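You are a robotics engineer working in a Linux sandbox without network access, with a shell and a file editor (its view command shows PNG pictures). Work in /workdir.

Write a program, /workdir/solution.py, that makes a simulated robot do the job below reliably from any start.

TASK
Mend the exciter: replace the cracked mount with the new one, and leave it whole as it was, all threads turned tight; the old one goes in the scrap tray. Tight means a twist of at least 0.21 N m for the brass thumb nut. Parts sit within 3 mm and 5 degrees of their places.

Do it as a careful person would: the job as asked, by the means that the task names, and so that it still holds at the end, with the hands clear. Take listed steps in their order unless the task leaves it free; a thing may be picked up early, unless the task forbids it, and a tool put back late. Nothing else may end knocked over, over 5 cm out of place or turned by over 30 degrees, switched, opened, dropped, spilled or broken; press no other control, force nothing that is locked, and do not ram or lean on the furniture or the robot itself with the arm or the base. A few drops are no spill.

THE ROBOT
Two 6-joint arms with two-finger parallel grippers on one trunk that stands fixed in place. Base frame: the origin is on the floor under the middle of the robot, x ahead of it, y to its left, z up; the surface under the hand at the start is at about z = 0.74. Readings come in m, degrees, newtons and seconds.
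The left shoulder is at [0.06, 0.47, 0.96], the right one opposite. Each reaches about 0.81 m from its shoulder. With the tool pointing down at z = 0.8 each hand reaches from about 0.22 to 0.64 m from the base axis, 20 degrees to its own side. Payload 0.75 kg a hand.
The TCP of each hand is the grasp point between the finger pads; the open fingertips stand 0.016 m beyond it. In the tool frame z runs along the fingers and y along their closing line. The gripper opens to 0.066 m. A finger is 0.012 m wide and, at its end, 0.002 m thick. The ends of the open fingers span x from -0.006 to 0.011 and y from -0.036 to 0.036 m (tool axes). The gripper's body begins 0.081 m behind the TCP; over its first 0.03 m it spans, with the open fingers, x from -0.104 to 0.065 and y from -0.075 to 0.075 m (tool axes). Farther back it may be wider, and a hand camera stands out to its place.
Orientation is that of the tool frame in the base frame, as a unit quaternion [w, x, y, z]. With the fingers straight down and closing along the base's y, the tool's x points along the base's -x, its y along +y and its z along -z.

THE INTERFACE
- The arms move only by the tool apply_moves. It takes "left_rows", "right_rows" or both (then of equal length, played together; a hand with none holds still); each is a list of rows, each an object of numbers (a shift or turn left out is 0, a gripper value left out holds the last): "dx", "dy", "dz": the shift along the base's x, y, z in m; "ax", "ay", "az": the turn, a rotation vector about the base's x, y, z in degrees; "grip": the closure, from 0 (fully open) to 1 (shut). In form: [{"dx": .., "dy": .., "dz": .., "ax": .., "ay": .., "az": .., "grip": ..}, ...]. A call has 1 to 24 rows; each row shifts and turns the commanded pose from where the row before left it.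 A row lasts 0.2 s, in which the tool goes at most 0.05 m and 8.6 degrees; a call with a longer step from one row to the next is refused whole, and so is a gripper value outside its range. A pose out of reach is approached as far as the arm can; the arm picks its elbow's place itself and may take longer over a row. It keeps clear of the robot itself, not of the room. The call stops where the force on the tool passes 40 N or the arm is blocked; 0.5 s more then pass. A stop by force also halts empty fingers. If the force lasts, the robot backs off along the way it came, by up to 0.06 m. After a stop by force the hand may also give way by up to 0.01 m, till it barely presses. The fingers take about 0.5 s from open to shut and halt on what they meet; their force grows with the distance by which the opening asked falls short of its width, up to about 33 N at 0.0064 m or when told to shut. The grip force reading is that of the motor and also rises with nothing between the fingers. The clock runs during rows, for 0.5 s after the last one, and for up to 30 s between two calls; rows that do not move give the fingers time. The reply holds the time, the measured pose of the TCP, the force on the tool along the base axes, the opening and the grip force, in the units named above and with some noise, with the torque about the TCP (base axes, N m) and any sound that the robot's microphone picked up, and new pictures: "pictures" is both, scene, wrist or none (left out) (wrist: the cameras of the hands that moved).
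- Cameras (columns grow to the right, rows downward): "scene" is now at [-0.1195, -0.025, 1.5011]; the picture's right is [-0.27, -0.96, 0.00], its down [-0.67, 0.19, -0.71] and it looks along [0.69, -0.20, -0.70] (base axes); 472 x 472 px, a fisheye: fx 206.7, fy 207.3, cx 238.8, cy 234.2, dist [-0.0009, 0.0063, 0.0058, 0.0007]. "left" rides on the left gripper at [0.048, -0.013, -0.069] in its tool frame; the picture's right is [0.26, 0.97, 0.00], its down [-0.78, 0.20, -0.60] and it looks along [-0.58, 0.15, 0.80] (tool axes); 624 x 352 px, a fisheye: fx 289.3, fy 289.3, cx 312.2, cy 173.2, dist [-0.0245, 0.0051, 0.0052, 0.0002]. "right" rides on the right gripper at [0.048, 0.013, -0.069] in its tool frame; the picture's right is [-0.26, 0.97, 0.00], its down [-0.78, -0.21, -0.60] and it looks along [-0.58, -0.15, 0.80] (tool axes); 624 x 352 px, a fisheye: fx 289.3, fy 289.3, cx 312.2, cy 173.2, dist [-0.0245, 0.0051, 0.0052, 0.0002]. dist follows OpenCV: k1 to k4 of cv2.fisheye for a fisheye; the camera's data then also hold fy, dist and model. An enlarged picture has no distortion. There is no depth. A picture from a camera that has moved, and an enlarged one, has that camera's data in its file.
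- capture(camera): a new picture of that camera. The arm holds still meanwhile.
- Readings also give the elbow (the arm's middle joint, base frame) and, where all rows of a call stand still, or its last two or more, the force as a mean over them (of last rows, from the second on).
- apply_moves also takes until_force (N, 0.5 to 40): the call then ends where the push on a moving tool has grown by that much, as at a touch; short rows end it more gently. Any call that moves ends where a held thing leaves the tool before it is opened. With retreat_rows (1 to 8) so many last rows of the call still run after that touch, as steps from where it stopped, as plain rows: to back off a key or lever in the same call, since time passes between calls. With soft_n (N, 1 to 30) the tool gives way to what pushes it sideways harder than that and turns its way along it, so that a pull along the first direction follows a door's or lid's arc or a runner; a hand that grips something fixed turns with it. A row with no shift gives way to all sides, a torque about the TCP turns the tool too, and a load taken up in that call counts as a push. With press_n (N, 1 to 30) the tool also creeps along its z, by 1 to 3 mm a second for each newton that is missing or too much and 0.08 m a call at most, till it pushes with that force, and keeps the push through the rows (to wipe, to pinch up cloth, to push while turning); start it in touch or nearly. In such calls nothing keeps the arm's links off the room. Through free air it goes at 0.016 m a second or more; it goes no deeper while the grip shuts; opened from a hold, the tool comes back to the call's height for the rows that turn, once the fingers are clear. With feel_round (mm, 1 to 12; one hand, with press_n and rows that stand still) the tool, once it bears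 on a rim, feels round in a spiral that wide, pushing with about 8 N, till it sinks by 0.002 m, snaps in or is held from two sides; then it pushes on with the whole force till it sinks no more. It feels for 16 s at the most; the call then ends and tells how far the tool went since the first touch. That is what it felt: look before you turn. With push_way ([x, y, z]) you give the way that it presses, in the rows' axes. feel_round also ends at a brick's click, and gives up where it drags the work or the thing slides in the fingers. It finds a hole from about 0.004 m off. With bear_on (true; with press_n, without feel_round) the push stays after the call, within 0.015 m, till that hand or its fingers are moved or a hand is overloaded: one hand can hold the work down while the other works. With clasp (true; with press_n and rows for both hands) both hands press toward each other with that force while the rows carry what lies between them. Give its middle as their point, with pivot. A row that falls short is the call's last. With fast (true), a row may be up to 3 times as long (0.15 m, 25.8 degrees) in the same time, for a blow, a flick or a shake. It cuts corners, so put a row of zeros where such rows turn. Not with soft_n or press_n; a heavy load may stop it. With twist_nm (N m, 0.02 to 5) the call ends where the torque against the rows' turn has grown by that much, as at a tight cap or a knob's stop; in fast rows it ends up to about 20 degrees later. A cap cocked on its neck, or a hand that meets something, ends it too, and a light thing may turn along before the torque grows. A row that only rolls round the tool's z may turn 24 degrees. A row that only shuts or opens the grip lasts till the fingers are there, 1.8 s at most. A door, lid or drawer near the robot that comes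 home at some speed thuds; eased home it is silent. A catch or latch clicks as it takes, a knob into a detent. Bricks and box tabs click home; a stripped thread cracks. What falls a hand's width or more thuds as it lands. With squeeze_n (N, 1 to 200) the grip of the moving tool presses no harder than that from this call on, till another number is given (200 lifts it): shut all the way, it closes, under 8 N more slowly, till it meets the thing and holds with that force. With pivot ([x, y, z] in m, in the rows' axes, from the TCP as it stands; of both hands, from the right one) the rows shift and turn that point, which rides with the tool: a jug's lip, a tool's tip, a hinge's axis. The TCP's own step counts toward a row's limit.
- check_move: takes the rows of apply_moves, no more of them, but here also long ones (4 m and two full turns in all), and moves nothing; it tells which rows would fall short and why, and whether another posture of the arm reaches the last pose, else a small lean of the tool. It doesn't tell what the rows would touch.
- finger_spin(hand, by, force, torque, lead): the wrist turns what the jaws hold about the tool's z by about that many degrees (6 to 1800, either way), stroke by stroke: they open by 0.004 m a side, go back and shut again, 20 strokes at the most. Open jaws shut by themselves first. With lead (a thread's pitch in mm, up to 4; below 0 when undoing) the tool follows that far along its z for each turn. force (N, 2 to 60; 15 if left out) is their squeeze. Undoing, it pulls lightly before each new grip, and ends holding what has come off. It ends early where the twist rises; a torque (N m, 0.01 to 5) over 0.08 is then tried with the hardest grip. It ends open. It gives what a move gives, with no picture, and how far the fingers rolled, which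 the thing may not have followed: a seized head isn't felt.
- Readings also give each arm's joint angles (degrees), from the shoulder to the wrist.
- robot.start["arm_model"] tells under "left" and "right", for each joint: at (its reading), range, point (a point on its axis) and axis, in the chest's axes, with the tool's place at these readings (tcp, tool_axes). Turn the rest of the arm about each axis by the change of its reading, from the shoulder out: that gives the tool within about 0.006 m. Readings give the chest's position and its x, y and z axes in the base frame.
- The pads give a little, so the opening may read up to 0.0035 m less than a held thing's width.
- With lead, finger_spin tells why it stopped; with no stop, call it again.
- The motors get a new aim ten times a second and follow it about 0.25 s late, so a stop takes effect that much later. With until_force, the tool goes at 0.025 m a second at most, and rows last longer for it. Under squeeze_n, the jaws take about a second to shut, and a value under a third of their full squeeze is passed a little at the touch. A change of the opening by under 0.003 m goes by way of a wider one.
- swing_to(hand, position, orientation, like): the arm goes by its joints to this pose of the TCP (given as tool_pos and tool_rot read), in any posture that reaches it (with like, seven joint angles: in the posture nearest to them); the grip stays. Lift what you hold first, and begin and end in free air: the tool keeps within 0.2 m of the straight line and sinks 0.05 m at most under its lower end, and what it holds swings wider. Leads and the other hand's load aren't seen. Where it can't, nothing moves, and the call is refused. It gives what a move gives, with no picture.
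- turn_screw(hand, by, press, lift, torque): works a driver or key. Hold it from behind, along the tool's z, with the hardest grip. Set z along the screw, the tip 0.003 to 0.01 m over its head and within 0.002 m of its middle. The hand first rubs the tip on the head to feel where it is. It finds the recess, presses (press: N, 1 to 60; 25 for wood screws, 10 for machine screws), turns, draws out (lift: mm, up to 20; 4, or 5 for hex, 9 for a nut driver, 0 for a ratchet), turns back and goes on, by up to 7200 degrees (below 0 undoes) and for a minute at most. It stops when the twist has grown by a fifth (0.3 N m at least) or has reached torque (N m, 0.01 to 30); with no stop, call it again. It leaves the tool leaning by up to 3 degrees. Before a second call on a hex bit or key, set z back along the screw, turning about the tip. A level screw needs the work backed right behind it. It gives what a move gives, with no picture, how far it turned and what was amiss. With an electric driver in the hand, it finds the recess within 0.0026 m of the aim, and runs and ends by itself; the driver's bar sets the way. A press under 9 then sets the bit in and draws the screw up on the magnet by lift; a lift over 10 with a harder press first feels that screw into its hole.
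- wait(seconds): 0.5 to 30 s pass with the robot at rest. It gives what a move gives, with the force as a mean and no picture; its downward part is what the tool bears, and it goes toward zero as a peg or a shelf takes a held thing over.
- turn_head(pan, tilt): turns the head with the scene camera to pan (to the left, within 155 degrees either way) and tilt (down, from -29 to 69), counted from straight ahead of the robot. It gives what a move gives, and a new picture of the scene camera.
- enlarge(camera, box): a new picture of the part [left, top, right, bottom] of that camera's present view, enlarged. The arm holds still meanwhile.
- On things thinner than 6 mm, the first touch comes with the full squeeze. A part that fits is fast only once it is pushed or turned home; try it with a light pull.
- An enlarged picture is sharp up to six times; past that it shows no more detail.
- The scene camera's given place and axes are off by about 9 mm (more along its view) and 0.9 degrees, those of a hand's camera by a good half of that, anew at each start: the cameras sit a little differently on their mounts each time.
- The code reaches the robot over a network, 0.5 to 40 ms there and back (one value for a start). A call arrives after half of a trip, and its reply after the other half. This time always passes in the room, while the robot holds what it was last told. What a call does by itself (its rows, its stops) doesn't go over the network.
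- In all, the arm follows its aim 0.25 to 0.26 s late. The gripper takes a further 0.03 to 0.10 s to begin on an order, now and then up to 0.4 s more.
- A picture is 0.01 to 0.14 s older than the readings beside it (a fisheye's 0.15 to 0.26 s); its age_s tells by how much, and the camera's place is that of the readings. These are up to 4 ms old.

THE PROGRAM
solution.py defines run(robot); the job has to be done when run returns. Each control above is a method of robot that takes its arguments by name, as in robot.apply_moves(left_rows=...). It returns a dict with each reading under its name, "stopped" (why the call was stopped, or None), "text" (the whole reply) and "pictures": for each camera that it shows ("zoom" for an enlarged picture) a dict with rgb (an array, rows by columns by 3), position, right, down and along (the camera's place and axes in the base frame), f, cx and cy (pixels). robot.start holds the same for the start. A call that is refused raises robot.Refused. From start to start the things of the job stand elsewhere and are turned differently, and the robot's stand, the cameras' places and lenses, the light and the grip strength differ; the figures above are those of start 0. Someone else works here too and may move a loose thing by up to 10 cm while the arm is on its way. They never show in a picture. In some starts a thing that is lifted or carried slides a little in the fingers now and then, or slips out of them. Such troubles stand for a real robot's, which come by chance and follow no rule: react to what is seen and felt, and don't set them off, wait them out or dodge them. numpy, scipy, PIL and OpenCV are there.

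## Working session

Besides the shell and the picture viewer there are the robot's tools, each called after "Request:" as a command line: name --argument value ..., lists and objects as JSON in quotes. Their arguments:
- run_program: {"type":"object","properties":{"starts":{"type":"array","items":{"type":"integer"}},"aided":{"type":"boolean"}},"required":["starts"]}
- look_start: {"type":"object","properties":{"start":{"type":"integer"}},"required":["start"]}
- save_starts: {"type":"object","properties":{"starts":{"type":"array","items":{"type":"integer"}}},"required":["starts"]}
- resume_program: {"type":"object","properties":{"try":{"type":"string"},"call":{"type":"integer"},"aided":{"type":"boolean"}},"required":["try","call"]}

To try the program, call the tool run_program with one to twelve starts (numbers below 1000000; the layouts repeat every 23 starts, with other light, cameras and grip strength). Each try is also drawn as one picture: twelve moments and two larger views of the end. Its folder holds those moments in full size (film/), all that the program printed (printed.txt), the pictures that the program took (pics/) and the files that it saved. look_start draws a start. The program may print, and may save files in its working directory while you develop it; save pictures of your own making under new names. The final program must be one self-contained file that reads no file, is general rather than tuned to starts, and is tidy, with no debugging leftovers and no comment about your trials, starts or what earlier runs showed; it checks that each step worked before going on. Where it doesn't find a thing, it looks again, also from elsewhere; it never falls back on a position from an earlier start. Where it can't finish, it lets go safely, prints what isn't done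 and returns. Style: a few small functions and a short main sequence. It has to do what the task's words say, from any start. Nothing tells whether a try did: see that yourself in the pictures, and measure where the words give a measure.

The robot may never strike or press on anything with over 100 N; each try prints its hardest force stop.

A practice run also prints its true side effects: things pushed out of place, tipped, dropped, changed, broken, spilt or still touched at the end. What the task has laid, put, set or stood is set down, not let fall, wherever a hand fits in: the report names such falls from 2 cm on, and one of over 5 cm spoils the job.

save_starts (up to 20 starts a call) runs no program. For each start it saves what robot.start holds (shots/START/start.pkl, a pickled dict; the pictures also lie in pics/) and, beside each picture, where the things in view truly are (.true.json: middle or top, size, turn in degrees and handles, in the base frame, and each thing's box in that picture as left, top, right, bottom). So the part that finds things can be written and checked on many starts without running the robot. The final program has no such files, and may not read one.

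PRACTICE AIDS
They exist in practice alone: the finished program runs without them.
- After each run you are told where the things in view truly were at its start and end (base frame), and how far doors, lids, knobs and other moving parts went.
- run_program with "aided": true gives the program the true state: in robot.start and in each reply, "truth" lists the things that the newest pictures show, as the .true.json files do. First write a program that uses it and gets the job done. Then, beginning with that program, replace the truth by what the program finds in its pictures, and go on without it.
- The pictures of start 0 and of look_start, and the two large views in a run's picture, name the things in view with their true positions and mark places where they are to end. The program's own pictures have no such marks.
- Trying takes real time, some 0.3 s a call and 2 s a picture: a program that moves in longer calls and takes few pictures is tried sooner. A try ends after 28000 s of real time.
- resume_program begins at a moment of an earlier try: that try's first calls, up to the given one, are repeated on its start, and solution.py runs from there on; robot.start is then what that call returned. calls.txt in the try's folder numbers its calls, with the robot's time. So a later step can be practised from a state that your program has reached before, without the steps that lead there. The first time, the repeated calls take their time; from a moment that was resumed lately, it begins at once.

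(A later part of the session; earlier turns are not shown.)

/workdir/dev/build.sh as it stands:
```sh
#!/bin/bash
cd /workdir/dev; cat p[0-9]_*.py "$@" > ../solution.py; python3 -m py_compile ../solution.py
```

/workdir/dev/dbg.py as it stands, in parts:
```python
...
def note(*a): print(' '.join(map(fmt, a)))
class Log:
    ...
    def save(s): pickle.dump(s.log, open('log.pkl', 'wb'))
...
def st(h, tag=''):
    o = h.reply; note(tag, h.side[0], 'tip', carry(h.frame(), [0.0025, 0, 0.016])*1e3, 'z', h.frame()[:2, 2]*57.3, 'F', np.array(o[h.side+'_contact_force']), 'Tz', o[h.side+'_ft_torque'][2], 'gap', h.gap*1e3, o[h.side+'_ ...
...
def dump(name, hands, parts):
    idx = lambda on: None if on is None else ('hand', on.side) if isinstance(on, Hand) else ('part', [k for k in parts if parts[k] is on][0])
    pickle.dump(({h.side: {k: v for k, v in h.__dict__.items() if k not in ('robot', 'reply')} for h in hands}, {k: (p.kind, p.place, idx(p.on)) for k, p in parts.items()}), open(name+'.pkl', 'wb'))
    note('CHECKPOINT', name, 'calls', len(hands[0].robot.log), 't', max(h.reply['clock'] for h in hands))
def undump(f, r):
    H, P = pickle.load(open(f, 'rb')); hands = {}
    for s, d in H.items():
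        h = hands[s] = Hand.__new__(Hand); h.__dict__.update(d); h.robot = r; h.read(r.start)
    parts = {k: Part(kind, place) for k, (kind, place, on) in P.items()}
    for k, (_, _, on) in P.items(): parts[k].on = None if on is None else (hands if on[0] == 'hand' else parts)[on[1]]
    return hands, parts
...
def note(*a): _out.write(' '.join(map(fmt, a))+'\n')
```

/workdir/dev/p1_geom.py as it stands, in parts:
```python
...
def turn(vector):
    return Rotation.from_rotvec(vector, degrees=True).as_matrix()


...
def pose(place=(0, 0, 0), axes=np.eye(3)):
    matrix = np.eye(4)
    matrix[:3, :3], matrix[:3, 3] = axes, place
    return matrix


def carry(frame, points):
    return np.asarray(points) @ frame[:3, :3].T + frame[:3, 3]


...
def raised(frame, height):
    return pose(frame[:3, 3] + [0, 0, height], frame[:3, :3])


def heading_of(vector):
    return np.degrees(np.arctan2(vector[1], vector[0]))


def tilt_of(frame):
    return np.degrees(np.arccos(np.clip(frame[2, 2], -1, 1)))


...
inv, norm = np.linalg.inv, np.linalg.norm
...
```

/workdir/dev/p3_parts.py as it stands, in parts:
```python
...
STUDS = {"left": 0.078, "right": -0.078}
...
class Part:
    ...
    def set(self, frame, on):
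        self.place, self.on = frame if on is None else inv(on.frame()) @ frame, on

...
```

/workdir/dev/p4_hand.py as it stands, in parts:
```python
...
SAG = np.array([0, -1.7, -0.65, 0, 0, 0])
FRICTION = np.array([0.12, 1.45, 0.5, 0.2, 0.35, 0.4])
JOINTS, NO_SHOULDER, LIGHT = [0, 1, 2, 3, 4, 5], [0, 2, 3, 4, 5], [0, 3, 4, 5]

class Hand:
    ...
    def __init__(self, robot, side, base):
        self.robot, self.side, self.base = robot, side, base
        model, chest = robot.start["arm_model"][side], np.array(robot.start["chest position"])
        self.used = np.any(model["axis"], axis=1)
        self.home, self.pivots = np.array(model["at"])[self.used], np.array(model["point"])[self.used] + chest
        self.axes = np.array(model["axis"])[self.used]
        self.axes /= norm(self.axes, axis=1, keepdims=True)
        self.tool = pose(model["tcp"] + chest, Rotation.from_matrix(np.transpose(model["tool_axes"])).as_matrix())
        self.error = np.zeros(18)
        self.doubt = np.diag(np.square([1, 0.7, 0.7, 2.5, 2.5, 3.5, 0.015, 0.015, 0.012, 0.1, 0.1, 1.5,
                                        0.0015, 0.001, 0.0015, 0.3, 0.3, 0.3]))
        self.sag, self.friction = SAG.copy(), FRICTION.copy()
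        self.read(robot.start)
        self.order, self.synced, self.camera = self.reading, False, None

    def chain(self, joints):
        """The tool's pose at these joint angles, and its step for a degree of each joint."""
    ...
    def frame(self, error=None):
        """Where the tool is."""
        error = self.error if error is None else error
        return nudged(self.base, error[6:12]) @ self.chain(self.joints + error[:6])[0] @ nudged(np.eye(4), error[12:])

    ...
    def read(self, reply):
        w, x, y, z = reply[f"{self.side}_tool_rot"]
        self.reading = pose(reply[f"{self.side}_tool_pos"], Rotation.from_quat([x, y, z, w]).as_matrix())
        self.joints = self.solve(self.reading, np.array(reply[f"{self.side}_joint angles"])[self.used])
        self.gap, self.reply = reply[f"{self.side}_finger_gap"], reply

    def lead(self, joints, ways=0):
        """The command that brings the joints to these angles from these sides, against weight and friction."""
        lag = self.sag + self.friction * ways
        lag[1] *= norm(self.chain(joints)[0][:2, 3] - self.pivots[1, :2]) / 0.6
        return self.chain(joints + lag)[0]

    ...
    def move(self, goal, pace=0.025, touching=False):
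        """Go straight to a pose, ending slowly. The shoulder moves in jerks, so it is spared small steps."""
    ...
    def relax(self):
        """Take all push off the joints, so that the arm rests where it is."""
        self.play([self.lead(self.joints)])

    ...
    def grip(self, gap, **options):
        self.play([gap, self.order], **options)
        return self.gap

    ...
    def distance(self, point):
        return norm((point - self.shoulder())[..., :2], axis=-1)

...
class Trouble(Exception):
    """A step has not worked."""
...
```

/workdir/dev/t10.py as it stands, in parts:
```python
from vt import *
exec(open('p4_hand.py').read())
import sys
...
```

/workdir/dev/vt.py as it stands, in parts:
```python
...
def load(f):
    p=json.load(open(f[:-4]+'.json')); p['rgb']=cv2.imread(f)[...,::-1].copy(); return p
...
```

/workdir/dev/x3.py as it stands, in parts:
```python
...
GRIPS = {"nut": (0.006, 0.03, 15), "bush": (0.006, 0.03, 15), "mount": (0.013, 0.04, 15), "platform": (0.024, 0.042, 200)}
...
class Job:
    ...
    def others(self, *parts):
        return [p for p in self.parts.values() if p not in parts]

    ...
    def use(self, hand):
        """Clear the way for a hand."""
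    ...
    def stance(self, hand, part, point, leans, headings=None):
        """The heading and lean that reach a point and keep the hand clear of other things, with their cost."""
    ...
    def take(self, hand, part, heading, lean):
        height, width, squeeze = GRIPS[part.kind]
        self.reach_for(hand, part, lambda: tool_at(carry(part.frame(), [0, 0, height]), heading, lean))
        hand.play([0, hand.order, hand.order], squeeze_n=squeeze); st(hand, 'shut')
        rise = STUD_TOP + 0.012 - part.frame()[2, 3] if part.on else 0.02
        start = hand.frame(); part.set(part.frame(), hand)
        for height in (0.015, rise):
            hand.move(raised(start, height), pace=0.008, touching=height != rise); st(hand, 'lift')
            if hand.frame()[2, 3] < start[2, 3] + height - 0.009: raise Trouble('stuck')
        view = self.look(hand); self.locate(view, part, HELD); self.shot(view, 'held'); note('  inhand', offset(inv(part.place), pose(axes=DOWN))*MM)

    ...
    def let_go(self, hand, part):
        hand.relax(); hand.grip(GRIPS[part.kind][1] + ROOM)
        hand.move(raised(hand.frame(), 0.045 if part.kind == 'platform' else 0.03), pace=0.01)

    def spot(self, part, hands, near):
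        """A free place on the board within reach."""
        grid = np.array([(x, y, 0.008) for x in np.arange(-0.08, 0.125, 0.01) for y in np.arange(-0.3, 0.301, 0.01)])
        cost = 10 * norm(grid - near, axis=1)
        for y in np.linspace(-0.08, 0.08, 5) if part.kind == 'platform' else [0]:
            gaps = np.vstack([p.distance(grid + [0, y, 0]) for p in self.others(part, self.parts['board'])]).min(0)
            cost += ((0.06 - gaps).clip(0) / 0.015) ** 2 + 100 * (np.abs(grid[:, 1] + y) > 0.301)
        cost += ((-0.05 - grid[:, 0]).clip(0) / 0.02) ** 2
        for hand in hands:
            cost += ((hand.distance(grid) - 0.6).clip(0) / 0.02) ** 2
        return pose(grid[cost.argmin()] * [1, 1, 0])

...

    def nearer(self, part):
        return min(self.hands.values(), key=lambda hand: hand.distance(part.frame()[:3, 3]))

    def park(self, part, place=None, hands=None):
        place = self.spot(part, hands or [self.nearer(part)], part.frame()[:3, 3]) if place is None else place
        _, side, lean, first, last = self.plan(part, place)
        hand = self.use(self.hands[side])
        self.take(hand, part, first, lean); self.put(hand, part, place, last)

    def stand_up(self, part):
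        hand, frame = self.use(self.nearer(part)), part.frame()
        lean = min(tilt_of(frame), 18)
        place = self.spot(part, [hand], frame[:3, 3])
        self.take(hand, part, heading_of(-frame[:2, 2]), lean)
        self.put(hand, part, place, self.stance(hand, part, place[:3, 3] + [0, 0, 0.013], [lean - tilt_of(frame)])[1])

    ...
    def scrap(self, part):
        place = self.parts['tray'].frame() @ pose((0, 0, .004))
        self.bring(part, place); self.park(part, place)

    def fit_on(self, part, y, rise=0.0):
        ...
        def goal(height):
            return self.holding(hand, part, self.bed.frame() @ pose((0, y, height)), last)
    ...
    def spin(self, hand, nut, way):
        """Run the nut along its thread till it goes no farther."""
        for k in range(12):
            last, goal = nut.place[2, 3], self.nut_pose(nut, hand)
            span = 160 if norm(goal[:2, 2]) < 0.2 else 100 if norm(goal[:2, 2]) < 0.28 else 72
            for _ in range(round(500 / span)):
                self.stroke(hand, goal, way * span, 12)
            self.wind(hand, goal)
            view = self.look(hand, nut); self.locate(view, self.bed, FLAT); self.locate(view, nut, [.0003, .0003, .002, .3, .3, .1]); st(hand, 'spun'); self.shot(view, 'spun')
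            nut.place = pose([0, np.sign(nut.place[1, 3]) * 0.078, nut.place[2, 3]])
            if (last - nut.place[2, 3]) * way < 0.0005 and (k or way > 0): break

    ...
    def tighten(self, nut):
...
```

```bash
cd /workdir/runs; for s in 0 11 12 13; do echo == $s; grep "STOP\|synced\|CHECK" 020_start$s/notes.txt | cut -c1-110; sed -n '/CHECKPOINT bare/,$p' 020_start$s/notes.txt | cut -c1-200 | grep -v "look\|locate"; done; grep "locate bed" 020_start11/notes.txt | cut -c1-90 | awk '{printf "%s %s %s %s; ", $10,$11,$12,$13}'
```

```text
== 0
CHECKPOINT bare calls 285 t 519.60
CHECKPOINT bare calls 285 t 519.60
PLAN platform [-80.0 -70.0 0.0] 3.51 right 15 90.66 90.00
   mv r - short [0.1 0.1 -0.3 0.3 0.2 -0.2] ways [-1.0 -1.0] dq [-5.8 -3.9] q3 59 sag [-1.7 -0.3 -0.0] fr [1.3 0.5 0.4] miss [-0.1 1.8 1.1 0.3 0.0 0.2]
   mv r - short [0.1 -0.2 0.3 0.1 -0.1 0.0] ways [1.0 -1.0] dq [-0.6 -5.4] q3 54 sag [-1.7 -0.2 -0.1] fr [1.3 0.4 0.3] miss [-1.7 0.6 0.2 0.0 0.1 0.1]
   mv r - short [0.0 0.0 0.0 0.2 -0.1 0.1] ways [1.0 1.0] dq [1.0 4.1] q3 58 sag [-1.7 -0.2 -0.1] fr [1.3 0.4 0.4] miss [-0.3 0.7 -0.2 0.2 0.1 -0.2]
   settle 0 [-0.5 1.0 -38.0 0.4 0.0 -0.1]
   mv r - short [-0.0 0.1 0.1 0.3 0.0 -0.3] ways [1.0 1.0] dq [2.3 3.0] q3 61 sag [-1.7 -0.2 -0.1] fr [1.3 0.4 0.4] miss [-1.0 0.3 -1.0 0.2 0.3 0.2]
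   settle 0 [-1.0 0.3 -1.0 0.2 0.3 0.2]
at r tip [0.8 -0.4 62.5] z [0.1 14.7] F [2.6 1.0 4.1] Tz 0.08 gap 55.60 0.00 q6 -61 t 534.1 
shut r tip [0.3 -0.3 62.3] z [-0.1 14.7] F [-10.4 -7.4 3.9] Tz -0.08 gap 41.30 33.20 q6 -61 t 535.4 
   mv r - short [-0.1 -0.9 -0.4 0.3 0.5 0.1] ways [-1.0 -1.0] dq [-0.2 -0.5] q3 59 sag [-1.7 -0.2 -0.1] fr [1.3 0.4 0.4] miss [1.6 1.9 11.5 0.8 -0.5 -0.1]
lift r tip [-1.5 -2.4 65.8] z [-0.6 14.0] F [3.3 2.7 -13.2] Tz -0.10 gap 41.30 33.20 q6 -61 t 537.2 
== 11
CHECKPOINT bare calls 225 t 432.40
CHECKPOINT bare calls 225 t 432.40
PLAN platform [120.0 210.0 0.0] 13.50 left 30 -90.38 -90.00
   mv l - short [0.0 -0.0 -0.0 0.1 0.0 -0.2] ways [-1.0 -1.0] dq [-5.4 -5.3] q3 62 sag [-1.7 -0.3 -0.1] fr [1.4 0.4 0.2] miss [-0.4 -0.7 0.2 -0.1 0.0 -0.2]
   mv l - short [0.1 -0.0 -0.2 0.1 0.1 0.0] ways [1.0 -1.0] dq [9.0 -16.2] q3 46 sag [-1.7 -0.4 -0.1] fr [1.4 0.4 0.2] miss [-0.4 -1.3 1.9 -0.2 -0.0 -0.1]
   mv l S short [-0.1 -0.0 -0.2 0.3 0.2 0.1] ways [0.0 1.0] dq [0.0 6.0] q3 52 sag [-1.7 -0.4 -0.0] fr [1.4 0.4 0.2] miss [0.1 -0.2 1.7 0.1 0.8 -0.2]
   settle 0 [0.0 -0.4 -35.6 0.0 0.7 -0.4]
   mv l - short [0.0 -0.2 -0.6 -0.1 0.2 0.1] ways [1.0 1.0] dq [3.2 1.7] q3 53 sag [-1.7 -0.6 0.0] fr [1.3 0.3 0.2] miss [1.6 -1.4 5.1 -0.3 -0.5 -0.0]
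   settle 5 [-1.6 -0.4 0.0 -0.2 0.2 -0.3]
at l tip [1.0 1.3 61.8] z [0.1 -28.4] F [10.9 -7.3 -0.3] Tz -0.11 gap 56.30 0.00 q6 -66 t 453.8 
shut l tip [-0.0 1.2 61.8] z [-0.1 -28.3] F [-5.9 3.4 0.0] Tz 0.17 gap 40.90 32.90 q6 -66 t 455.1 
   mv l - short [-0.0 -1.0 0.2 0.2 0.0 -0.1] ways [-1.0 -1.0] dq [-0.0 -1.1] q3 52 sag [-1.7 -0.6 0.0] fr [1.3 0.3 0.2] miss [0.6 -0.8 9.9 -0.6 -0.6 -0.1]
lift l tip [-0.7 2.2 66.8] z [-0.6 -27.8] F [0.7 -2.6 -12.6] Tz 0.23 gap 40.90 32.90 q6 -64 t 456.9 
== 12
CHECKPOINT bare calls 321 t 585.20
CHECKPOINT bare calls 321 t 585.20
PLAN platform [100.0 40.0 0.0] 107.49 left 30 -89.98 -90.00
   mv l - short [-0.0 0.1 -0.3 0.2 0.4 -0.2] ways [-1.0 -1.0] dq [-8.3 -3.3] q3 100 sag [-1.7 -0.4 0.2] fr [1.4 0.3 0.3] miss [0.5 -0.4 1.0 -0.1 0.1 0.0]
   mv l - short [0.0 0.1 -0.1 0.4 -0.3 -0.2] ways [1.0 -1.0] dq [25.5 -44.5] q3 56 sag [-1.7 -0.5 0.1] fr [1.4 0.3 0.2] miss [0.7 -1.6 0.4 -0.4 -0.2 0.0]
   mv l - short [-0.1 -0.2 0.4 0.4 -0.4 -0.4] ways [1.0 1.0] dq [1.9 2.5] q3 59 sag [-1.8 -0.3 0.0] fr [1.3 0.4 0.3] miss [-0.0 -0.2 0.2 -0.3 -0.2 0.0]
   settle 0 [0.3 -0.4 -37.5 -0.4 -0.2 -0.1]
   mv l - short [-0.1 -0.2 -0.0 0.2 -0.0 0.0] ways [1.0 1.0] dq [3.1 2.3] q3 61 sag [-1.8 -0.4 0.0] fr [1.3 0.4 0.3] miss [1.0 -0.3 2.8 -0.3 -0.2 0.1]
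   settle 2 [-1.0 0.6 -1.4 -0.1 -0.1 0.1]
at l tip [1.1 -0.2 63.0] z [-0.1 -28.6] F [9.3 -5.3 0.5] Tz -0.09 gap 55.60 0.00 q6 -75 t 603.3 
shut l tip [0.9 -0.5 62.8] z [0.0 -28.9] F [12.1 -4.3 2.5] Tz -0.07 gap 41.40 32.60 q6 -76 t 604.6 
   mv l - short [-0.0 -1.2 0.1 0.3 0.1 0.0] ways [-1.0 -1.0] dq [-0.1 -0.7] q3 60 sag [-1.8 -0.4 0.0] fr [1.3 0.4 0.3] miss [1.6 -1.3 11.9 -0.7 -0.8 0.1]
lift l tip [-1.0 1.0 65.8] z [-0.7 -28.3] F [6.9 -4.4 -14.2] Tz 0.26 gap 41.40 32.60 q6 -74 t 606.4 
== 13
CHECKPOINT bare calls 212 t 407.70
CHECKPOINT bare calls 212 t 407.70
PLAN platform [-60.0 220.0 0.0] 5.40 left 30 -89.80 -90.00
   mv l - short [0.0 0.1 -0.1 -0.1 0.0 -0.5] ways [-1.0 -1.0] dq [-5.4 -4.4] q3 61 sag [-1.7 -0.3 -0.1] fr [1.4 0.5 0.3] miss [0.4 0.1 -0.7 0.2 -0.1 -0.5]
   mv l - short [0.0 0.4 -0.9 0.1 0.6 0.0] ways [1.0 -1.0] dq [6.7 -12.0] q3 48 sag [-1.6 -0.5 0.0] fr [1.4 0.5 0.4] miss [0.1 -1.4 0.8 -0.1 0.1 -0.3]
   mv l - short [-0.0 -0.2 -0.5 0.2 0.4 -0.1] ways [1.0 1.0] dq [1.7 3.3] q3 51 sag [-1.6 -0.7 0.1] fr [1.4 0.5 0.3] miss [0.5 -1.2 5.0 -0.4 -0.1 -0.2]
   settle 0 [0.3 -1.8 -32.8 -0.4 -0.2 -0.2]
   mv l - short [-0.0 -0.1 -0.0 -0.2 -0.0 -0.1] ways [1.0 1.0] dq [2.6 1.8] q3 53 sag [-1.6 -0.7 0.1] fr [1.4 0.5 0.3] miss [0.8 0.3 1.5 0.0 -0.3 -0.0]
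   settle 0 [0.8 0.3 1.5 0.0 -0.3 -0.0]
at l tip [-1.0 -0.2 60.1] z [-0.1 -28.7] F [2.6 -2.1 4.3] Tz -0.14 gap 56.20 0.00 q6 -67 t 423.2 
shut l tip [-0.8 -0.1 59.8] z [-0.2 -28.9] F [2.5 -1.1 4.6] Tz -0.07 gap 40.80 33.40 q6 -67 t 424.5 
   mv l - short [-0.1 -1.2 0.2 0.5 0.1 -0.2] ways [-1.0 -1.0] dq [-0.0 -0.9] q3 53 sag [-1.6 -0.7 0.1] fr [1.4 0.5 0.3] miss [1.0 -0.9 11.8 -0.9 -0.4 0.0]
lift l tip [-1.9 1.1 62.9] z [-0.5 -28.1] F [3.2 -4.7 -13.8] Tz 0.23 gap 40.80 33.80 q6 -66 t 426.3 
[0.1 -0.0 0.1] 0.75; [0.1 -0.0 -0.0] 0.78; [0.1 -0.0 0.0] 0.65; [-0.0 -0.0 0.1] 0.65; [-0.2 -0.0 0.2] 0.66; [-0.2 -0.0 0.2] 0.63; [-0.2 -0.0 0.3] 0.64; [-0.3 -0.0 0.4] 0.75; [-0.2 0.0 0.3] 0.76; [-0.2 0.0 0.2] 0.75; [-0.1 0.0 -0.0] 0.77; [-0.1 0.0 -0.1] 0.78; [-0.1 0.1 0.0] 0.71; [-0.3 0.1 -0.0] 0.76; [-0.2 0.0 -0.1] 0.66; [-0.2 0.0 -0.1] 0.65; [-0.3 0.1 -0.2] 0.65; [-0.4 0.1 -0.2] 0.65; [-0.5 0.1 -0.1] 0.72; [-0.6 0.1 -0.1] 0.81; [-0.7 0.3 0.0] 0.71; [-0.7 0.3 -0.1] 0.69; [-0.7 0.4 -0.0] 0.71; [-0.6 0.3 -0.0] 0.80; [-0.6 0.3 -0.0] 0.81; [-0.5 0.4 0.0] 0.68; 
```

View /workdir/runs/020_start11/film.png

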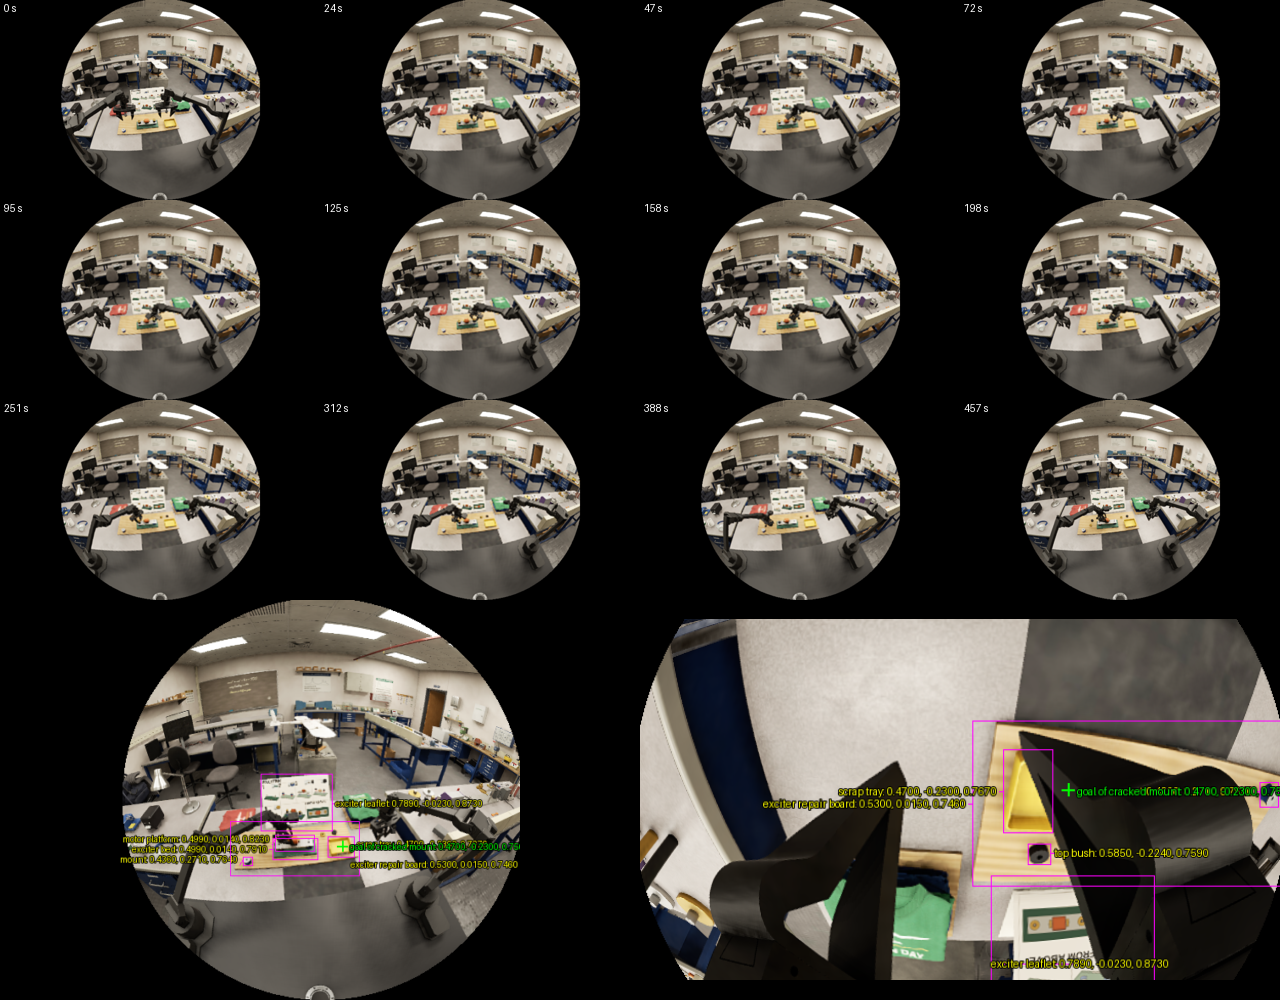

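```bash
cd /workdir/dev; cat > t11.py <<'E'
import pickle,sys,numpy as np
for run in sys.argv[1:]:
    L=pickle.load(open(run+'/log.pkl','rb')); last=None; print(run, end=': ')
    for i,(n,kw,o) in enumerate(L):
        t=[t for t in o.get('truth',[]) if t['name']=='exciter bed' and 'centre' in t]
        if not t: continue
        p=np.array([*np.array(t[0]['centre'][:2])*1e3,t[0]['yaw']])
        if last is None: first=last=p
        if np.abs(p-last).max()>0.45: print('t%.0f#%d'%(o.get('clock',0),i),(p-first).round(1),end='; '); last=p
    print()
E
python3 t11.py ../runs/020_start*; grep -n "stroke\|^at\|shut\|spun\|lift" ../runs/020_start11/notes.txt | cut -c1-140 | sed -n '1,14p;30,48p'
```

```text
../runs/020_start0: t54#29 [1. 0. 0.]; t59#31 [1. 1. 0.]; t68#35 [1. 1. 1.]; t73#37 [2. 1. 1.]; t368#200 [2. 0. 1.]; 
../runs/020_start11: t70#38 [1. 1. 0.]; t89#47 [1. 0. 0.]; t270#140 [2. 0. 0.]; t276#142 [1. 0. 0.]; t285#147 [ 2. -1.  0.]; t309#158 [2. 0. 0.]; t316#161 [ 2. -1.  0.]; t317#162 [ 3. -1.  0.]; t324#165 [ 3. -1. -1.]; t354#177 [ 4. -1. -1.]; 
../runs/020_start12: t216#117 [ 0. -1.  0.]; t396#219 [ 1. -1.  0.]; t411#227 [0. 0. 0.]; t416#229 [ 0. -1.  0.]; t422#231 [ 1. -1.  0.]; t432#237 [ 0. -1.  0.]; t474#258 [ 1. -1.  0.]; t606#332 [0. 0. 0.]; 
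../runs/020_start13: t117#58 [0. 1. 0.]; t125#62 [1. 1. 0.]; t286#146 [2. 1. 0.]; t329#164 [2. 0. 0.]; t388#199 [2. 1. 0.]; 
13:at r tip [-1.4 -79.1 67.2] z [7.8 7.3] F [4.1 2.7 -3.3] Tz -0.02 gap 44.10 0.10 q6 2 t 19.0 
15:  stroke r tip [-1.3 -80.6 67.4] z [7.5 7.2] F [6.7 7.2 0.5] Tz -0.06 gap 27.30 33.10 q6 -17 t 21.7 
17:  stroke r tip [0.6 -80.0 68.8] z [7.7 7.0] F [-3.6 -2.6 -0.3] Tz -0.01 gap 28.50 12.40 q6 -79 t 26.8 
19:  stroke r tip [0.9 -80.2 68.8] z [7.8 7.2] F [10.9 12.3 3.4] Tz -0.02 gap 30.30 12.20 q6 -78 t 32.3 
21:  stroke r tip [0.6 -79.5 71.3] z [7.6 7.2] F [5.1 6.6 2.4] Tz -0.05 gap 28.40 12.00 q6 -78 t 37.6 
25:spun r tip [-1.1 -79.8 71.0] z [8.0 7.1] F [3.3 3.6 -0.6] Tz -0.03 gap 40.10 0.00 q6 1 t 39.9 
27:  stroke r tip [1.7 -80.7 66.2] z [8.2 7.4] F [-1.2 -1.7 -0.1] Tz -0.04 gap 30.60 11.90 q6 -78 t 47.0 
29:  stroke r tip [1.2 -78.9 69.4] z [8.2 7.4] F [3.9 4.0 0.5] Tz -0.05 gap 28.60 12.70 q6 -77 t 53.8 
31:  stroke r tip [3.0 -81.1 67.2] z [8.5 7.6] F [12.0 12.4 1.7] Tz -0.09 gap 30.40 12.10 q6 -77 t 60.9 
35:spun r tip [-1.5 -82.0 65.9] z [8.3 7.4] F [3.5 3.2 -0.9] Tz 0.00 gap 40.40 0.00 q6 1 t 63.6 
37:  stroke r tip [2.2 -80.2 70.5] z [8.3 7.8] F [-7.6 -7.1 -0.9] Tz -0.01 gap 28.50 12.70 q6 -77 t 70.0 
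39:  stroke r tip [2.2 -79.4 70.7] z [8.5 7.9] F [2.2 2.0 0.5] Tz -0.06 gap 28.50 9.80 q6 -79 t 75.3 
41:  stroke r tip [3.2 -80.9 69.7] z [8.6 7.7] F [10.0 10.3 1.5] Tz -0.04 gap 30.70 11.90 q6 -77 t 81.4 
45:spun r tip [-1.3 -81.3 67.8] z [8.6 7.6] F [3.5 3.5 -1.8] Tz 0.03 gap 40.60 0.00 q6 1 t 83.9 
92:lift r tip [-0.0 -78.6 94.8] z [10.5 9.4] F [-3.7 -3.5 -4.0] Tz 0.03 gap 29.10 13.00 q6 2 t 161.2 
119:at r tip [-0.7 -77.9 52.2] z [10.6 10.4] F [2.2 2.4 3.3] Tz -0.03 gap 44.70 0.10 q6 1 t 194.6 
120:shut r tip [-0.6 -78.1 51.1] z [10.7 10.3] F [2.5 2.6 6.6] Tz -0.07 gap 29.10 12.40 q6 1 t 196.5 
122:lift r tip [-0.5 -77.6 65.2] z [10.6 10.3] F [0.1 0.4 -7.3] Tz 0.02 gap 29.10 12.80 q6 1 t 198.2 
124:lift r tip [-1.4 -77.8 95.9] z [10.6 10.5] F [-0.1 -0.1 -6.1] Tz 0.04 gap 29.10 12.30 q6 1 t 200.4 
149:at l tip [-1.9 79.6 68.9] z [4.8 -4.3] F [-5.2 4.9 -1.6] Tz -0.02 gap 44.00 0.10 q6 -2 t 237.0 
151:  stroke l tip [-3.1 79.4 69.1] z [4.8 -3.8] F [0.9 -1.2 -0.1] Tz -0.04 gap 27.00 33.10 q6 17 t 239.5 
153:  stroke l tip [-2.7 77.2 70.9] z [4.5 -3.8] F [1.4 -1.1 1.5] Tz -0.07 gap 27.80 10.10 q6 78 t 244.3 
155:  stroke l tip [-1.9 76.8 65.6] z [4.9 -4.3] F [2.6 -3.6 0.5] Tz -0.05 gap 30.10 11.10 q6 77 t 250.5 
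157:  stroke l tip [-3.4 75.8 65.9] z [4.9 -4.4] F [2.2 -3.8 -1.0] Tz -0.04 gap 27.70 11.30 q6 78 t 255.9 
161:spun l tip [-3.3 79.4 65.4] z [5.3 -4.5] F [3.7 -3.9 -0.1] Tz 0.00 gap 40.00 0.10 q6 -1 t 258.1 
163:  stroke l tip [-1.9 77.2 69.5] z [5.1 -3.6] F [-4.8 6.9 0.0] Tz -0.07 gap 30.00 11.60 q6 78 t 264.4 
165:  stroke l tip [-3.0 76.0 65.7] z [5.0 -4.3] F [3.8 -3.6 0.2] Tz -0.05 gap 27.90 11.40 q6 77 t 270.4 
167:  stroke l tip [-2.7 76.0 66.1] z [5.1 -4.3] F [3.3 -4.3 1.5] Tz -0.02 gap 30.10 10.20 q6 78 t 275.6 
171:spun l tip [-3.0 79.7 65.7] z [5.7 -4.4] F [3.3 -3.3 0.1] Tz 0.01 gap 39.70 0.10 q6 -1 t 278.1 
173:  stroke l tip [-1.4 76.6 71.0] z [5.3 -3.7] F [-6.0 6.7 0.2] Tz -0.03 gap 27.80 12.00 q6 78 t 284.6 
175:  stroke l tip [-1.3 76.2 67.7] z [5.4 -4.2] F [5.9 -4.4 1.9] Tz -0.05 gap 30.10 10.70 q6 77 t 290.8 
177:  stroke l tip [-2.5 75.2 67.0] z [5.4 -4.4] F [3.6 -3.7 -1.1] Tz -0.06 gap 27.80 10.50 q6 78 t 296.1 
181:spun l tip [-3.3 79.1 67.4] z [6.2 -4.5] F [3.3 -3.1 -0.1] Tz -0.01 gap 39.80 0.00 q6 -1 t 298.6 
```

```bash
cd /workdir/dev; python3 - <<'E'
s=open('p4_hand.py').read()
s=s.replace("JOINTS, NO_SHOULDER","GIVE = np.array([0, 41, 41, 0, 41, 0])\nJOINTS, NO_SHOULDER")
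s=s.replace("self.sag, self.friction = SAG.copy(), FRICTION.copy()","self.sag, self.friction, self.load = SAG.copy(), FRICTION.copy(), 0")
s=s.replace('''        lag = self.sag + self.friction * ways
        lag[1] *= norm(self.chain(joints)[0][:2, 3] - self.pivots[1, :2]) / 0.6
        return self.chain(joints + lag)[0]''','''        lag, levers = self.sag + self.friction * ways, self.chain(joints)[1][2]
        lag[1] *= abs(levers[1]) / np.radians(0.6)
        return self.chain(joints + lag + self.load * levers * GIVE)[0]''')
open('p4_hand.py','w').write(s)
s=open('dbg.py').read()
s=s.replace("h.__dict__.update(d); h.robot = r;","h.load = 0; h.__dict__.update(d); h.robot = r;")
open('dbg.py','w').write(s)
s=open('x3.py').read()
s=s.replace("start = hand.frame(); part.set(part.frame(), hand)","start = hand.frame(); part.set(part.frame(), hand); hand.load = {'platform': 3}.get(part.kind, 0)")
s=s.replace("        hand.relax(); hand.grip(GRIPS","        hand.load = 0; hand.relax(); hand.grip(GRIPS")
s=s.replace("start[2, 3] + height - 0.009","start[2, 3] + 0.3 * height")
s=s.replace("span = 160 if norm(goal[:2, 2]) < 0.2 else 100 if","span = 100 if").replace("way * span, 12)","way * span, 10)")
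a=s.index("    def spot("); b=s.index("    def nearer(")
s=s[:a]+'''    def spots(self, part, hands):
        """Free places on the board within reach of these hands, the best first."""
        grid = np.array([(x, y, 0.008) for x in np.arange(-0.08, 0.125, 0.01) for y in np.arange(-0.3, 0.301, 0.01)])
        options, long = [], part.kind == 'platform'
        for heading in (-90, -60, -30, 0, 30, 60, 90) if long else [0]:
            cost = 10 * norm(grid - part.frame()[:3, 3], axis=1) + abs(heading) / 30
            for along in np.linspace(-0.08, 0.08, 5) if long else [0]:
                points = grid + turn([0, 0, heading]) @ [0, along, 0]
                gaps = np.vstack([p.distance(points) for p in self.others(part, self.parts['board'])]).min(0)
                cost += ((0.06 - gaps).clip(0) / 0.015) ** 2 + 100 * ((np.abs(points[:, 1]) > 0.301) | (np.abs(points[:, 0] - 0.03) > 0.115))
            cost += ((-0.05 - grid[:, 0]).clip(0) / 0.02) ** 2
            for hand in hands:
                cost += ((hand.distance(grid) - 0.58).clip(0) / 0.02) ** 2
            options.append((cost.min(), pose(grid[cost.argmin()] * [1, 1, 0], turn([0, 0, heading]))))
        return options

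    def spot(self, part, hands=None):
        options = [(cost + self.plan(part, place)[0], place) for group in ([hands] if hands else [[h] for h in self.hands.values()]) for cost, place in self.spots(part, group) if cost < 200]
        return min(options, key=lambda option: option[0])[1]

    def plan(self, part, place):
        options = []
        for hand in self.hands.values():
            if max(hand.distance(part.frame()[:3, 3]), hand.distance(place[:3, 3])) > 0.7:
                continue
            for lean in (10, 15, 20, 25, 30):
                ends = [self.stance(hand, part, carry(frame, [0, 0, GRIPS[part.kind][0]]), [lean], [heading_of(frame[:3, 0]) - 90 * np.sign(STUDS[hand.side])] if part.kind == 'platform' else None) for frame in (part.frame(), place)]
                options.append((ends[0][0] + ends[1][0] + abs(lean - 18) / 5, hand.side, lean, ends[0][1], ends[1][1]))
        best = min(options, default=(1e9,))
        note('PLAN', part.kind, place[:3, 3]*1e3, heading_of(place[:2, 0]), *best)
        return best

'''+s[b:]
s=s.replace("self.spot(part, hands or [self.nearer(part)], part.frame()[:3, 3])","self.spot(part, hands)").replace("self.spot(part, [hand], frame[:3, 3])","self.spots(part, [hand])[0][1]")
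open('x3.py','w').write(s)
E
cat > e15.py <<'E'
def run(robot):
    import glob
    r = Log(robot)
    def near(f):
        H = pickle.load(open(f, 'rb'))[0]
        return sum(norm(H[s]['reading'][:3, 3] - r.start[s+'_tool_pos']) for s in H)
    f = min([f for f in glob.glob('/workdir/runs/*/*.pkl') if not f.endswith('log.pkl') and int(f.split('/')[-2][:3]) >= 20], key=near); note('RESUME', f, near(f)*1e3)
    hands, P = undump(f, r); J = Job(hands, P); H = list(hands.values())
    def new():
        if tilt_of(P['new mount'].frame()) > 8: J.stand_up(P['new mount'])
        J.fit_on(P['new mount'], 0.078)
    steps = [('bare', None), ('off', lambda: J.park(P['platform'])), ('scrapped', lambda: J.scrap(P['left mount'])), ('mounted', new), ('platform', lambda: J.fit_on(P['platform'], 0)),
             ('bushl', lambda: J.fit_on(P['left bush'], .078)), ('nutl', lambda: J.fit_on(P['left nut'], .078, .0075)), ('tightl', lambda: J.tighten(P['left nut'])),
             ('bushr', lambda: J.fit_on(P['right bush'], -.078)), ('nutr', lambda: J.fit_on(P['right nut'], -.078, .0075)), ('tightr', lambda: J.tighten(P['right nut'])), ('done', lambda: J.use(None))]
    try:
        for name, step in steps[[n for n, _ in steps].index(os.path.basename(f)[:-4])+1:]:
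            step(); dump(name, H, P)
    except Exception as e:
        import traceback; print(traceback.format_exc()[-300:])
    finally:
        r.save()
E
./build.sh dbg.py x3.py e15.py; sed -n '283,287p' ../runs/020_start0/calls.txt;  sed -n '211,213p' ../runs/020_start13/calls.txt
```

```text
283 516.7 s apply_moves
284 518.9 s apply_moves
285 519.6 s apply_moves
286 521.1 s apply_moves
287 523.6 s apply_moves
211 407.0 s apply_moves
212 407.7 s apply_moves
213 409.2 s apply_moves
```

Request:
resume_program --try "020_start13" --call 212 --aided true

```text
start 13: the program ran to its end; ended at 424 s after 10 calls; force stops 0; side effects: ex motor is still touched; picture: runs/021_start13/film.png
truly, at the start (base frame, m): exciter bed middle [0.495, 0.015, 0.791], turned -90.0 degrees; motor platform middle [0.495, 0.015, 0.817], turned -90.0 degrees; mount middle [0.379, 0.13, 0.758], turned -179.0 degrees; top bush middle [0.495, 0.093, 0.805], turned -90.0 degrees; mount middle [0.495, -0.063, 0.778], turned -90.0 degrees; top bush middle [0.495, -0.063, 0.805], turned -90.0 degrees; brass thumb nut middle [0.495, 0.093, 0.82], turned -90.0 degrees; brass thumb nut middle [0.495, -0.063, 0.82], turned -90.0 degrees; cracked mount middle [0.495, 0.093, 0.778], turned -90.0 degrees; scrap tray top [0.47, -0.23, 0.756], turned -90.0 degrees; scrap tray middle [0.47, -0.23, 0.767], turned -90.0 degrees; exciter repair board middle [0.53, 0.015, 0.746], turned -90.0 degrees
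truly, at the end (base frame, m): exciter bed middle [0.497, 0.015, 0.791], turned -90.0 degrees; motor platform middle [0.497, 0.016, 0.822], turned -90.0 degrees; mount middle [0.379, 0.13, 0.758], turned -179.0 degrees; top bush middle [0.496, -0.062, 0.809], turned -88.0 degrees; brass thumb nut middle [0.498, 0.197, 0.759], turned 160.0 degrees; brass thumb nut middle [0.578, -0.154, 0.759], turned -127.0 degrees; scrap tray top [0.47, -0.23, 0.756], turned -90.0 degrees; exciter repair board middle [0.53, 0.015, 0.746], turned -90.0 degrees; scrap tray middle [0.47, -0.23, 0.767], turned -90.0 degrees; exciter leaflet middle [0.803, -0.003, 0.873], turned -91.0 degrees
); self.put(hand, part, place, last)
    ~~~~~~~~~^^^^^^^^^^^^^^^^^^^^^^^^^
  File "solution.py", line 637, in take
    if hand.frame()[2, 3] < start[2, 3] + 0.3 * height: raise Trouble('stuck')
                                                        ^^^^^^^^^^^^^^^^^^^^^^
<run_path>.Trouble: stuck
```

```bash
cd /workdir/runs; cut -c1-200 021_start13/notes.txt; head -3 021_start13/calls.txt; ls 021_start13
```

```text
RESUME /workdir/runs/020_start13/bare.pkl 6.07
PLAN platform [-0.0 260.0 0.0] -90.00 21.22 left 25 -89.80 -180.00
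PLAN platform [-10.0 260.0 0.0] -60.00 11.50 left 30 -89.80 -150.00
PLAN platform [-40.0 230.0 0.0] -30.00 7.77 left 30 -89.80 -120.00
PLAN platform [-60.0 220.0 0.0] 0.00 5.40 left 30 -89.80 -90.00
PLAN platform [100.0 230.0 0.0] 30.00 4.42 left 30 -89.80 -60.00
PLAN platform [70.0 260.0 0.0] 60.00 7.67 left 30 -89.80 -30.00
PLAN platform [-0.0 260.0 0.0] 90.00 9.31 left 25 -89.80 -0.00
PLAN platform [-0.0 -150.0 0.0] -90.00 23.67 right 30 90.20 0.00
PLAN platform [70.0 -120.0 0.0] -60.00 18.33 right 30 90.20 30.00
PLAN platform [80.0 -110.0 0.0] -30.00 16.63 right 30 90.20 60.00
PLAN platform [120.0 -220.0 0.0] 0.00 31.14 right 30 90.20 90.00
PLAN platform [-40.0 -200.0 0.0] 30.00 33.21 right 30 90.20 120.00
PLAN platform [40.0 -260.0 0.0] 60.00 66.43 right 25 90.20 150.00
PLAN platform [-0.0 -150.0 0.0] 90.00 134.92 right 20 90.20 180.00
PLAN platform [70.0 260.0 0.0] 60.00 7.67 left 30 -89.80 -30.00
   mv l - short [-0.0 0.2 -0.3 0.1 0.2 -0.6] ways [-1.0 -1.0] dq [-5.5 -4.2] q3 60 sag [-1.7 -0.4 -0.1] fr [1.4 0.5 0.3] miss [0.3 -0.1 -0.3 0.1 0.1 -0.5]
   mv l - short [0.0 0.2 -0.4 0.1 0.1 -0.2] ways [1.0 -1.0] dq [6.9 -12.5] q3 48 sag [-1.6 -0.5 -0.0] fr [1.4 0.5 0.4] miss [0.5 -0.9 0.8 -0.1 -0.1 -0.2]
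look left [0.9 0.4 0.2 0.1 0.0 -0.1] 0.69
  locate bed [-0.1 -0.1 -0.2 0.0 -0.0 0.1] -> [-0.2 -0.1 -0.2] 0.83
   mv l - short [0.0 -0.2 -0.0 0.3 -0.1 -0.1] ways [1.0 1.0] dq [1.7 3.1] q3 51 sag [-1.7 -0.5 -0.1] fr [1.4 0.5 0.4] miss [0.4 -1.2 3.2 -0.4 -0.2 0.0]
look left [0.3 0.2 0.2 -0.2 0.3 0.1] 0.65
  locate bed [0.0 -0.1 -0.1 0.0 -0.0 -0.3] -> [-0.1 -0.2 -0.3] 0.75
   settle 0 [0.2 -1.5 -34.9 -0.4 -0.3 -0.2]
   mv l - short [0.0 -0.1 0.2 0.1 -0.2 -0.3] ways [1.0 1.0] dq [2.6 2.0] q3 54 sag [-1.7 -0.4 -0.1] fr [1.4 0.5 0.4] miss [-0.0 -0.3 0.7 -0.2 -0.2 -0.1]
   settle 0 [-0.0 -0.3 0.7 -0.2 -0.2 -0.1]
at l tip [-0.2 0.6 60.8] z [-0.0 -28.5] F [2.7 -2.7 3.7] Tz -0.13 gap 56.30 0.10 q6 -66 t 421.1 
shut l tip [-0.0 0.4 60.3] z [0.0 -28.6] F [-3.7 3.2 5.2] Tz 0.04 gap 40.70 33.30 q6 -66 t 422.4 
   mv l - short [-0.1 -1.0 0.0 0.3 0.3 -0.1] ways [-1.0 -1.0] dq [-0.1 -0.8] q3 53 sag [-1.7 -0.4 -0.1] fr [1.4 0.5 0.4] miss [0.5 -0.9 10.9 -0.7 -0.3 -0.1]
lift l tip [-0.6 1.5 64.3] z [-0.2 -28.0] F [8.9 -8.2 -16.7] Tz 0.17 gap 40.70 33.00 q6 -65 t 424.4 
1 0.1 s capture
2 1.3 s swing_to
3 1.3 s capture
calls.txt
film
film.png
log.pkl
notes.txt
pics
printed.txt
s01_over.png
solution.py
```

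```bash
cd /workdir/dev; python3 - <<'E'
s=open('x3.py').read()
s=s.replace('''        for height in (0.015, rise):
            hand.move(raised(start, height), pace=0.008, touching=height != rise); st(hand, 'lift')
            if hand.frame()[2, 3] < start[2, 3] + 0.3 * height: raise Trouble('stuck')
''','''        for k in range(4):
            hand.move(raised(start, 0.015), pace=0.008, touching=True); st(hand, 'lift %.1f' % hand.load)
            short = start[2, 3] + 0.015 - hand.frame()[2, 3]
            if short < 0.006: break
            hand.load += 200 * short
        else: raise Trouble('stuck')
        hand.move(raised(start, rise), pace=0.008, touching=True); st(hand, 'lift')
        if part.kind == 'platform':
            for dz in (0.04, 0.01, 0.04, 0.01): hand.move(raised(start, rise + dz), touching=True); st(hand, 'weigh')
''')
s=s.replace("        note('PLAN', part.kind, place[:3, 3]*1e3, heading_of(place[:2, 0]), *best)\n","")
s=s.replace("        hand = self.use(self.hands[side])\n        self.take","        note('PLAN', part.kind, place[:3, 3]*1e3, heading_of(place[:2, 0]), _, side, lean, first, last)\n        hand = self.use(self.hands[side])\n        self.take")
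open('x3.py','w').write(s)
E
./build.sh dbg.py x3.py e15.py
```

```text
(no output)
```

Request:
resume_program --try "020_start11" --call 225 --aided true

```text
start 11: the program ran to its end; ended at 1086 s after 351 calls; force stops 5, the hardest at 40 N; side effects: none; picture: runs/022_start11/film.png
truly, at the start (base frame, m): exciter bed middle [0.495, 0.015, 0.791], turned -90.0 degrees; motor platform middle [0.495, 0.015, 0.817], turned -90.0 degrees; mount middle [0.436, 0.271, 0.764], turned 131.0 degrees; top bush middle [0.495, 0.093, 0.805], turned -90.0 degrees; mount middle [0.495, -0.063, 0.778], turned -90.0 degrees; top bush middle [0.495, -0.063, 0.805], turned -90.0 degrees; brass thumb nut middle [0.495, 0.093, 0.82], turned -90.0 degrees; brass thumb nut middle [0.495, -0.063, 0.82], turned -90.0 degrees; cracked mount middle [0.495, 0.093, 0.778], turned -90.0 degrees; scrap tray top [0.47, -0.23, 0.756], turned -90.0 degrees; scrap tray middle [0.47, -0.23, 0.767], turned -90.0 degrees; exciter repair board middle [0.53, 0.015, 0.746], turned -90.0 degrees
truly, at the end (base frame, m): exciter bed middle [0.514, 0.011, 0.791], turned -100.0 degrees; motor platform middle [0.627, 0.075, 0.774], turned -76.0 degrees; mount middle [0.527, 0.088, 0.778], turned 108.0 degrees; top bush middle [0.497, 0.108, 0.773], turned 160.0 degrees; mount middle [0.5, -0.065, 0.778], turned -100.0 degrees; brass thumb nut middle [0.351, 0.102, 0.747], turned 48.0 degrees; cracked mount middle [0.471, -0.23, 0.768], turned -81.0 degrees; scrap tray top [0.471, -0.23, 0.756], turned -90.0 degrees; scrap tray middle [0.471, -0.23, 0.767], turned -90.0 degrees
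```

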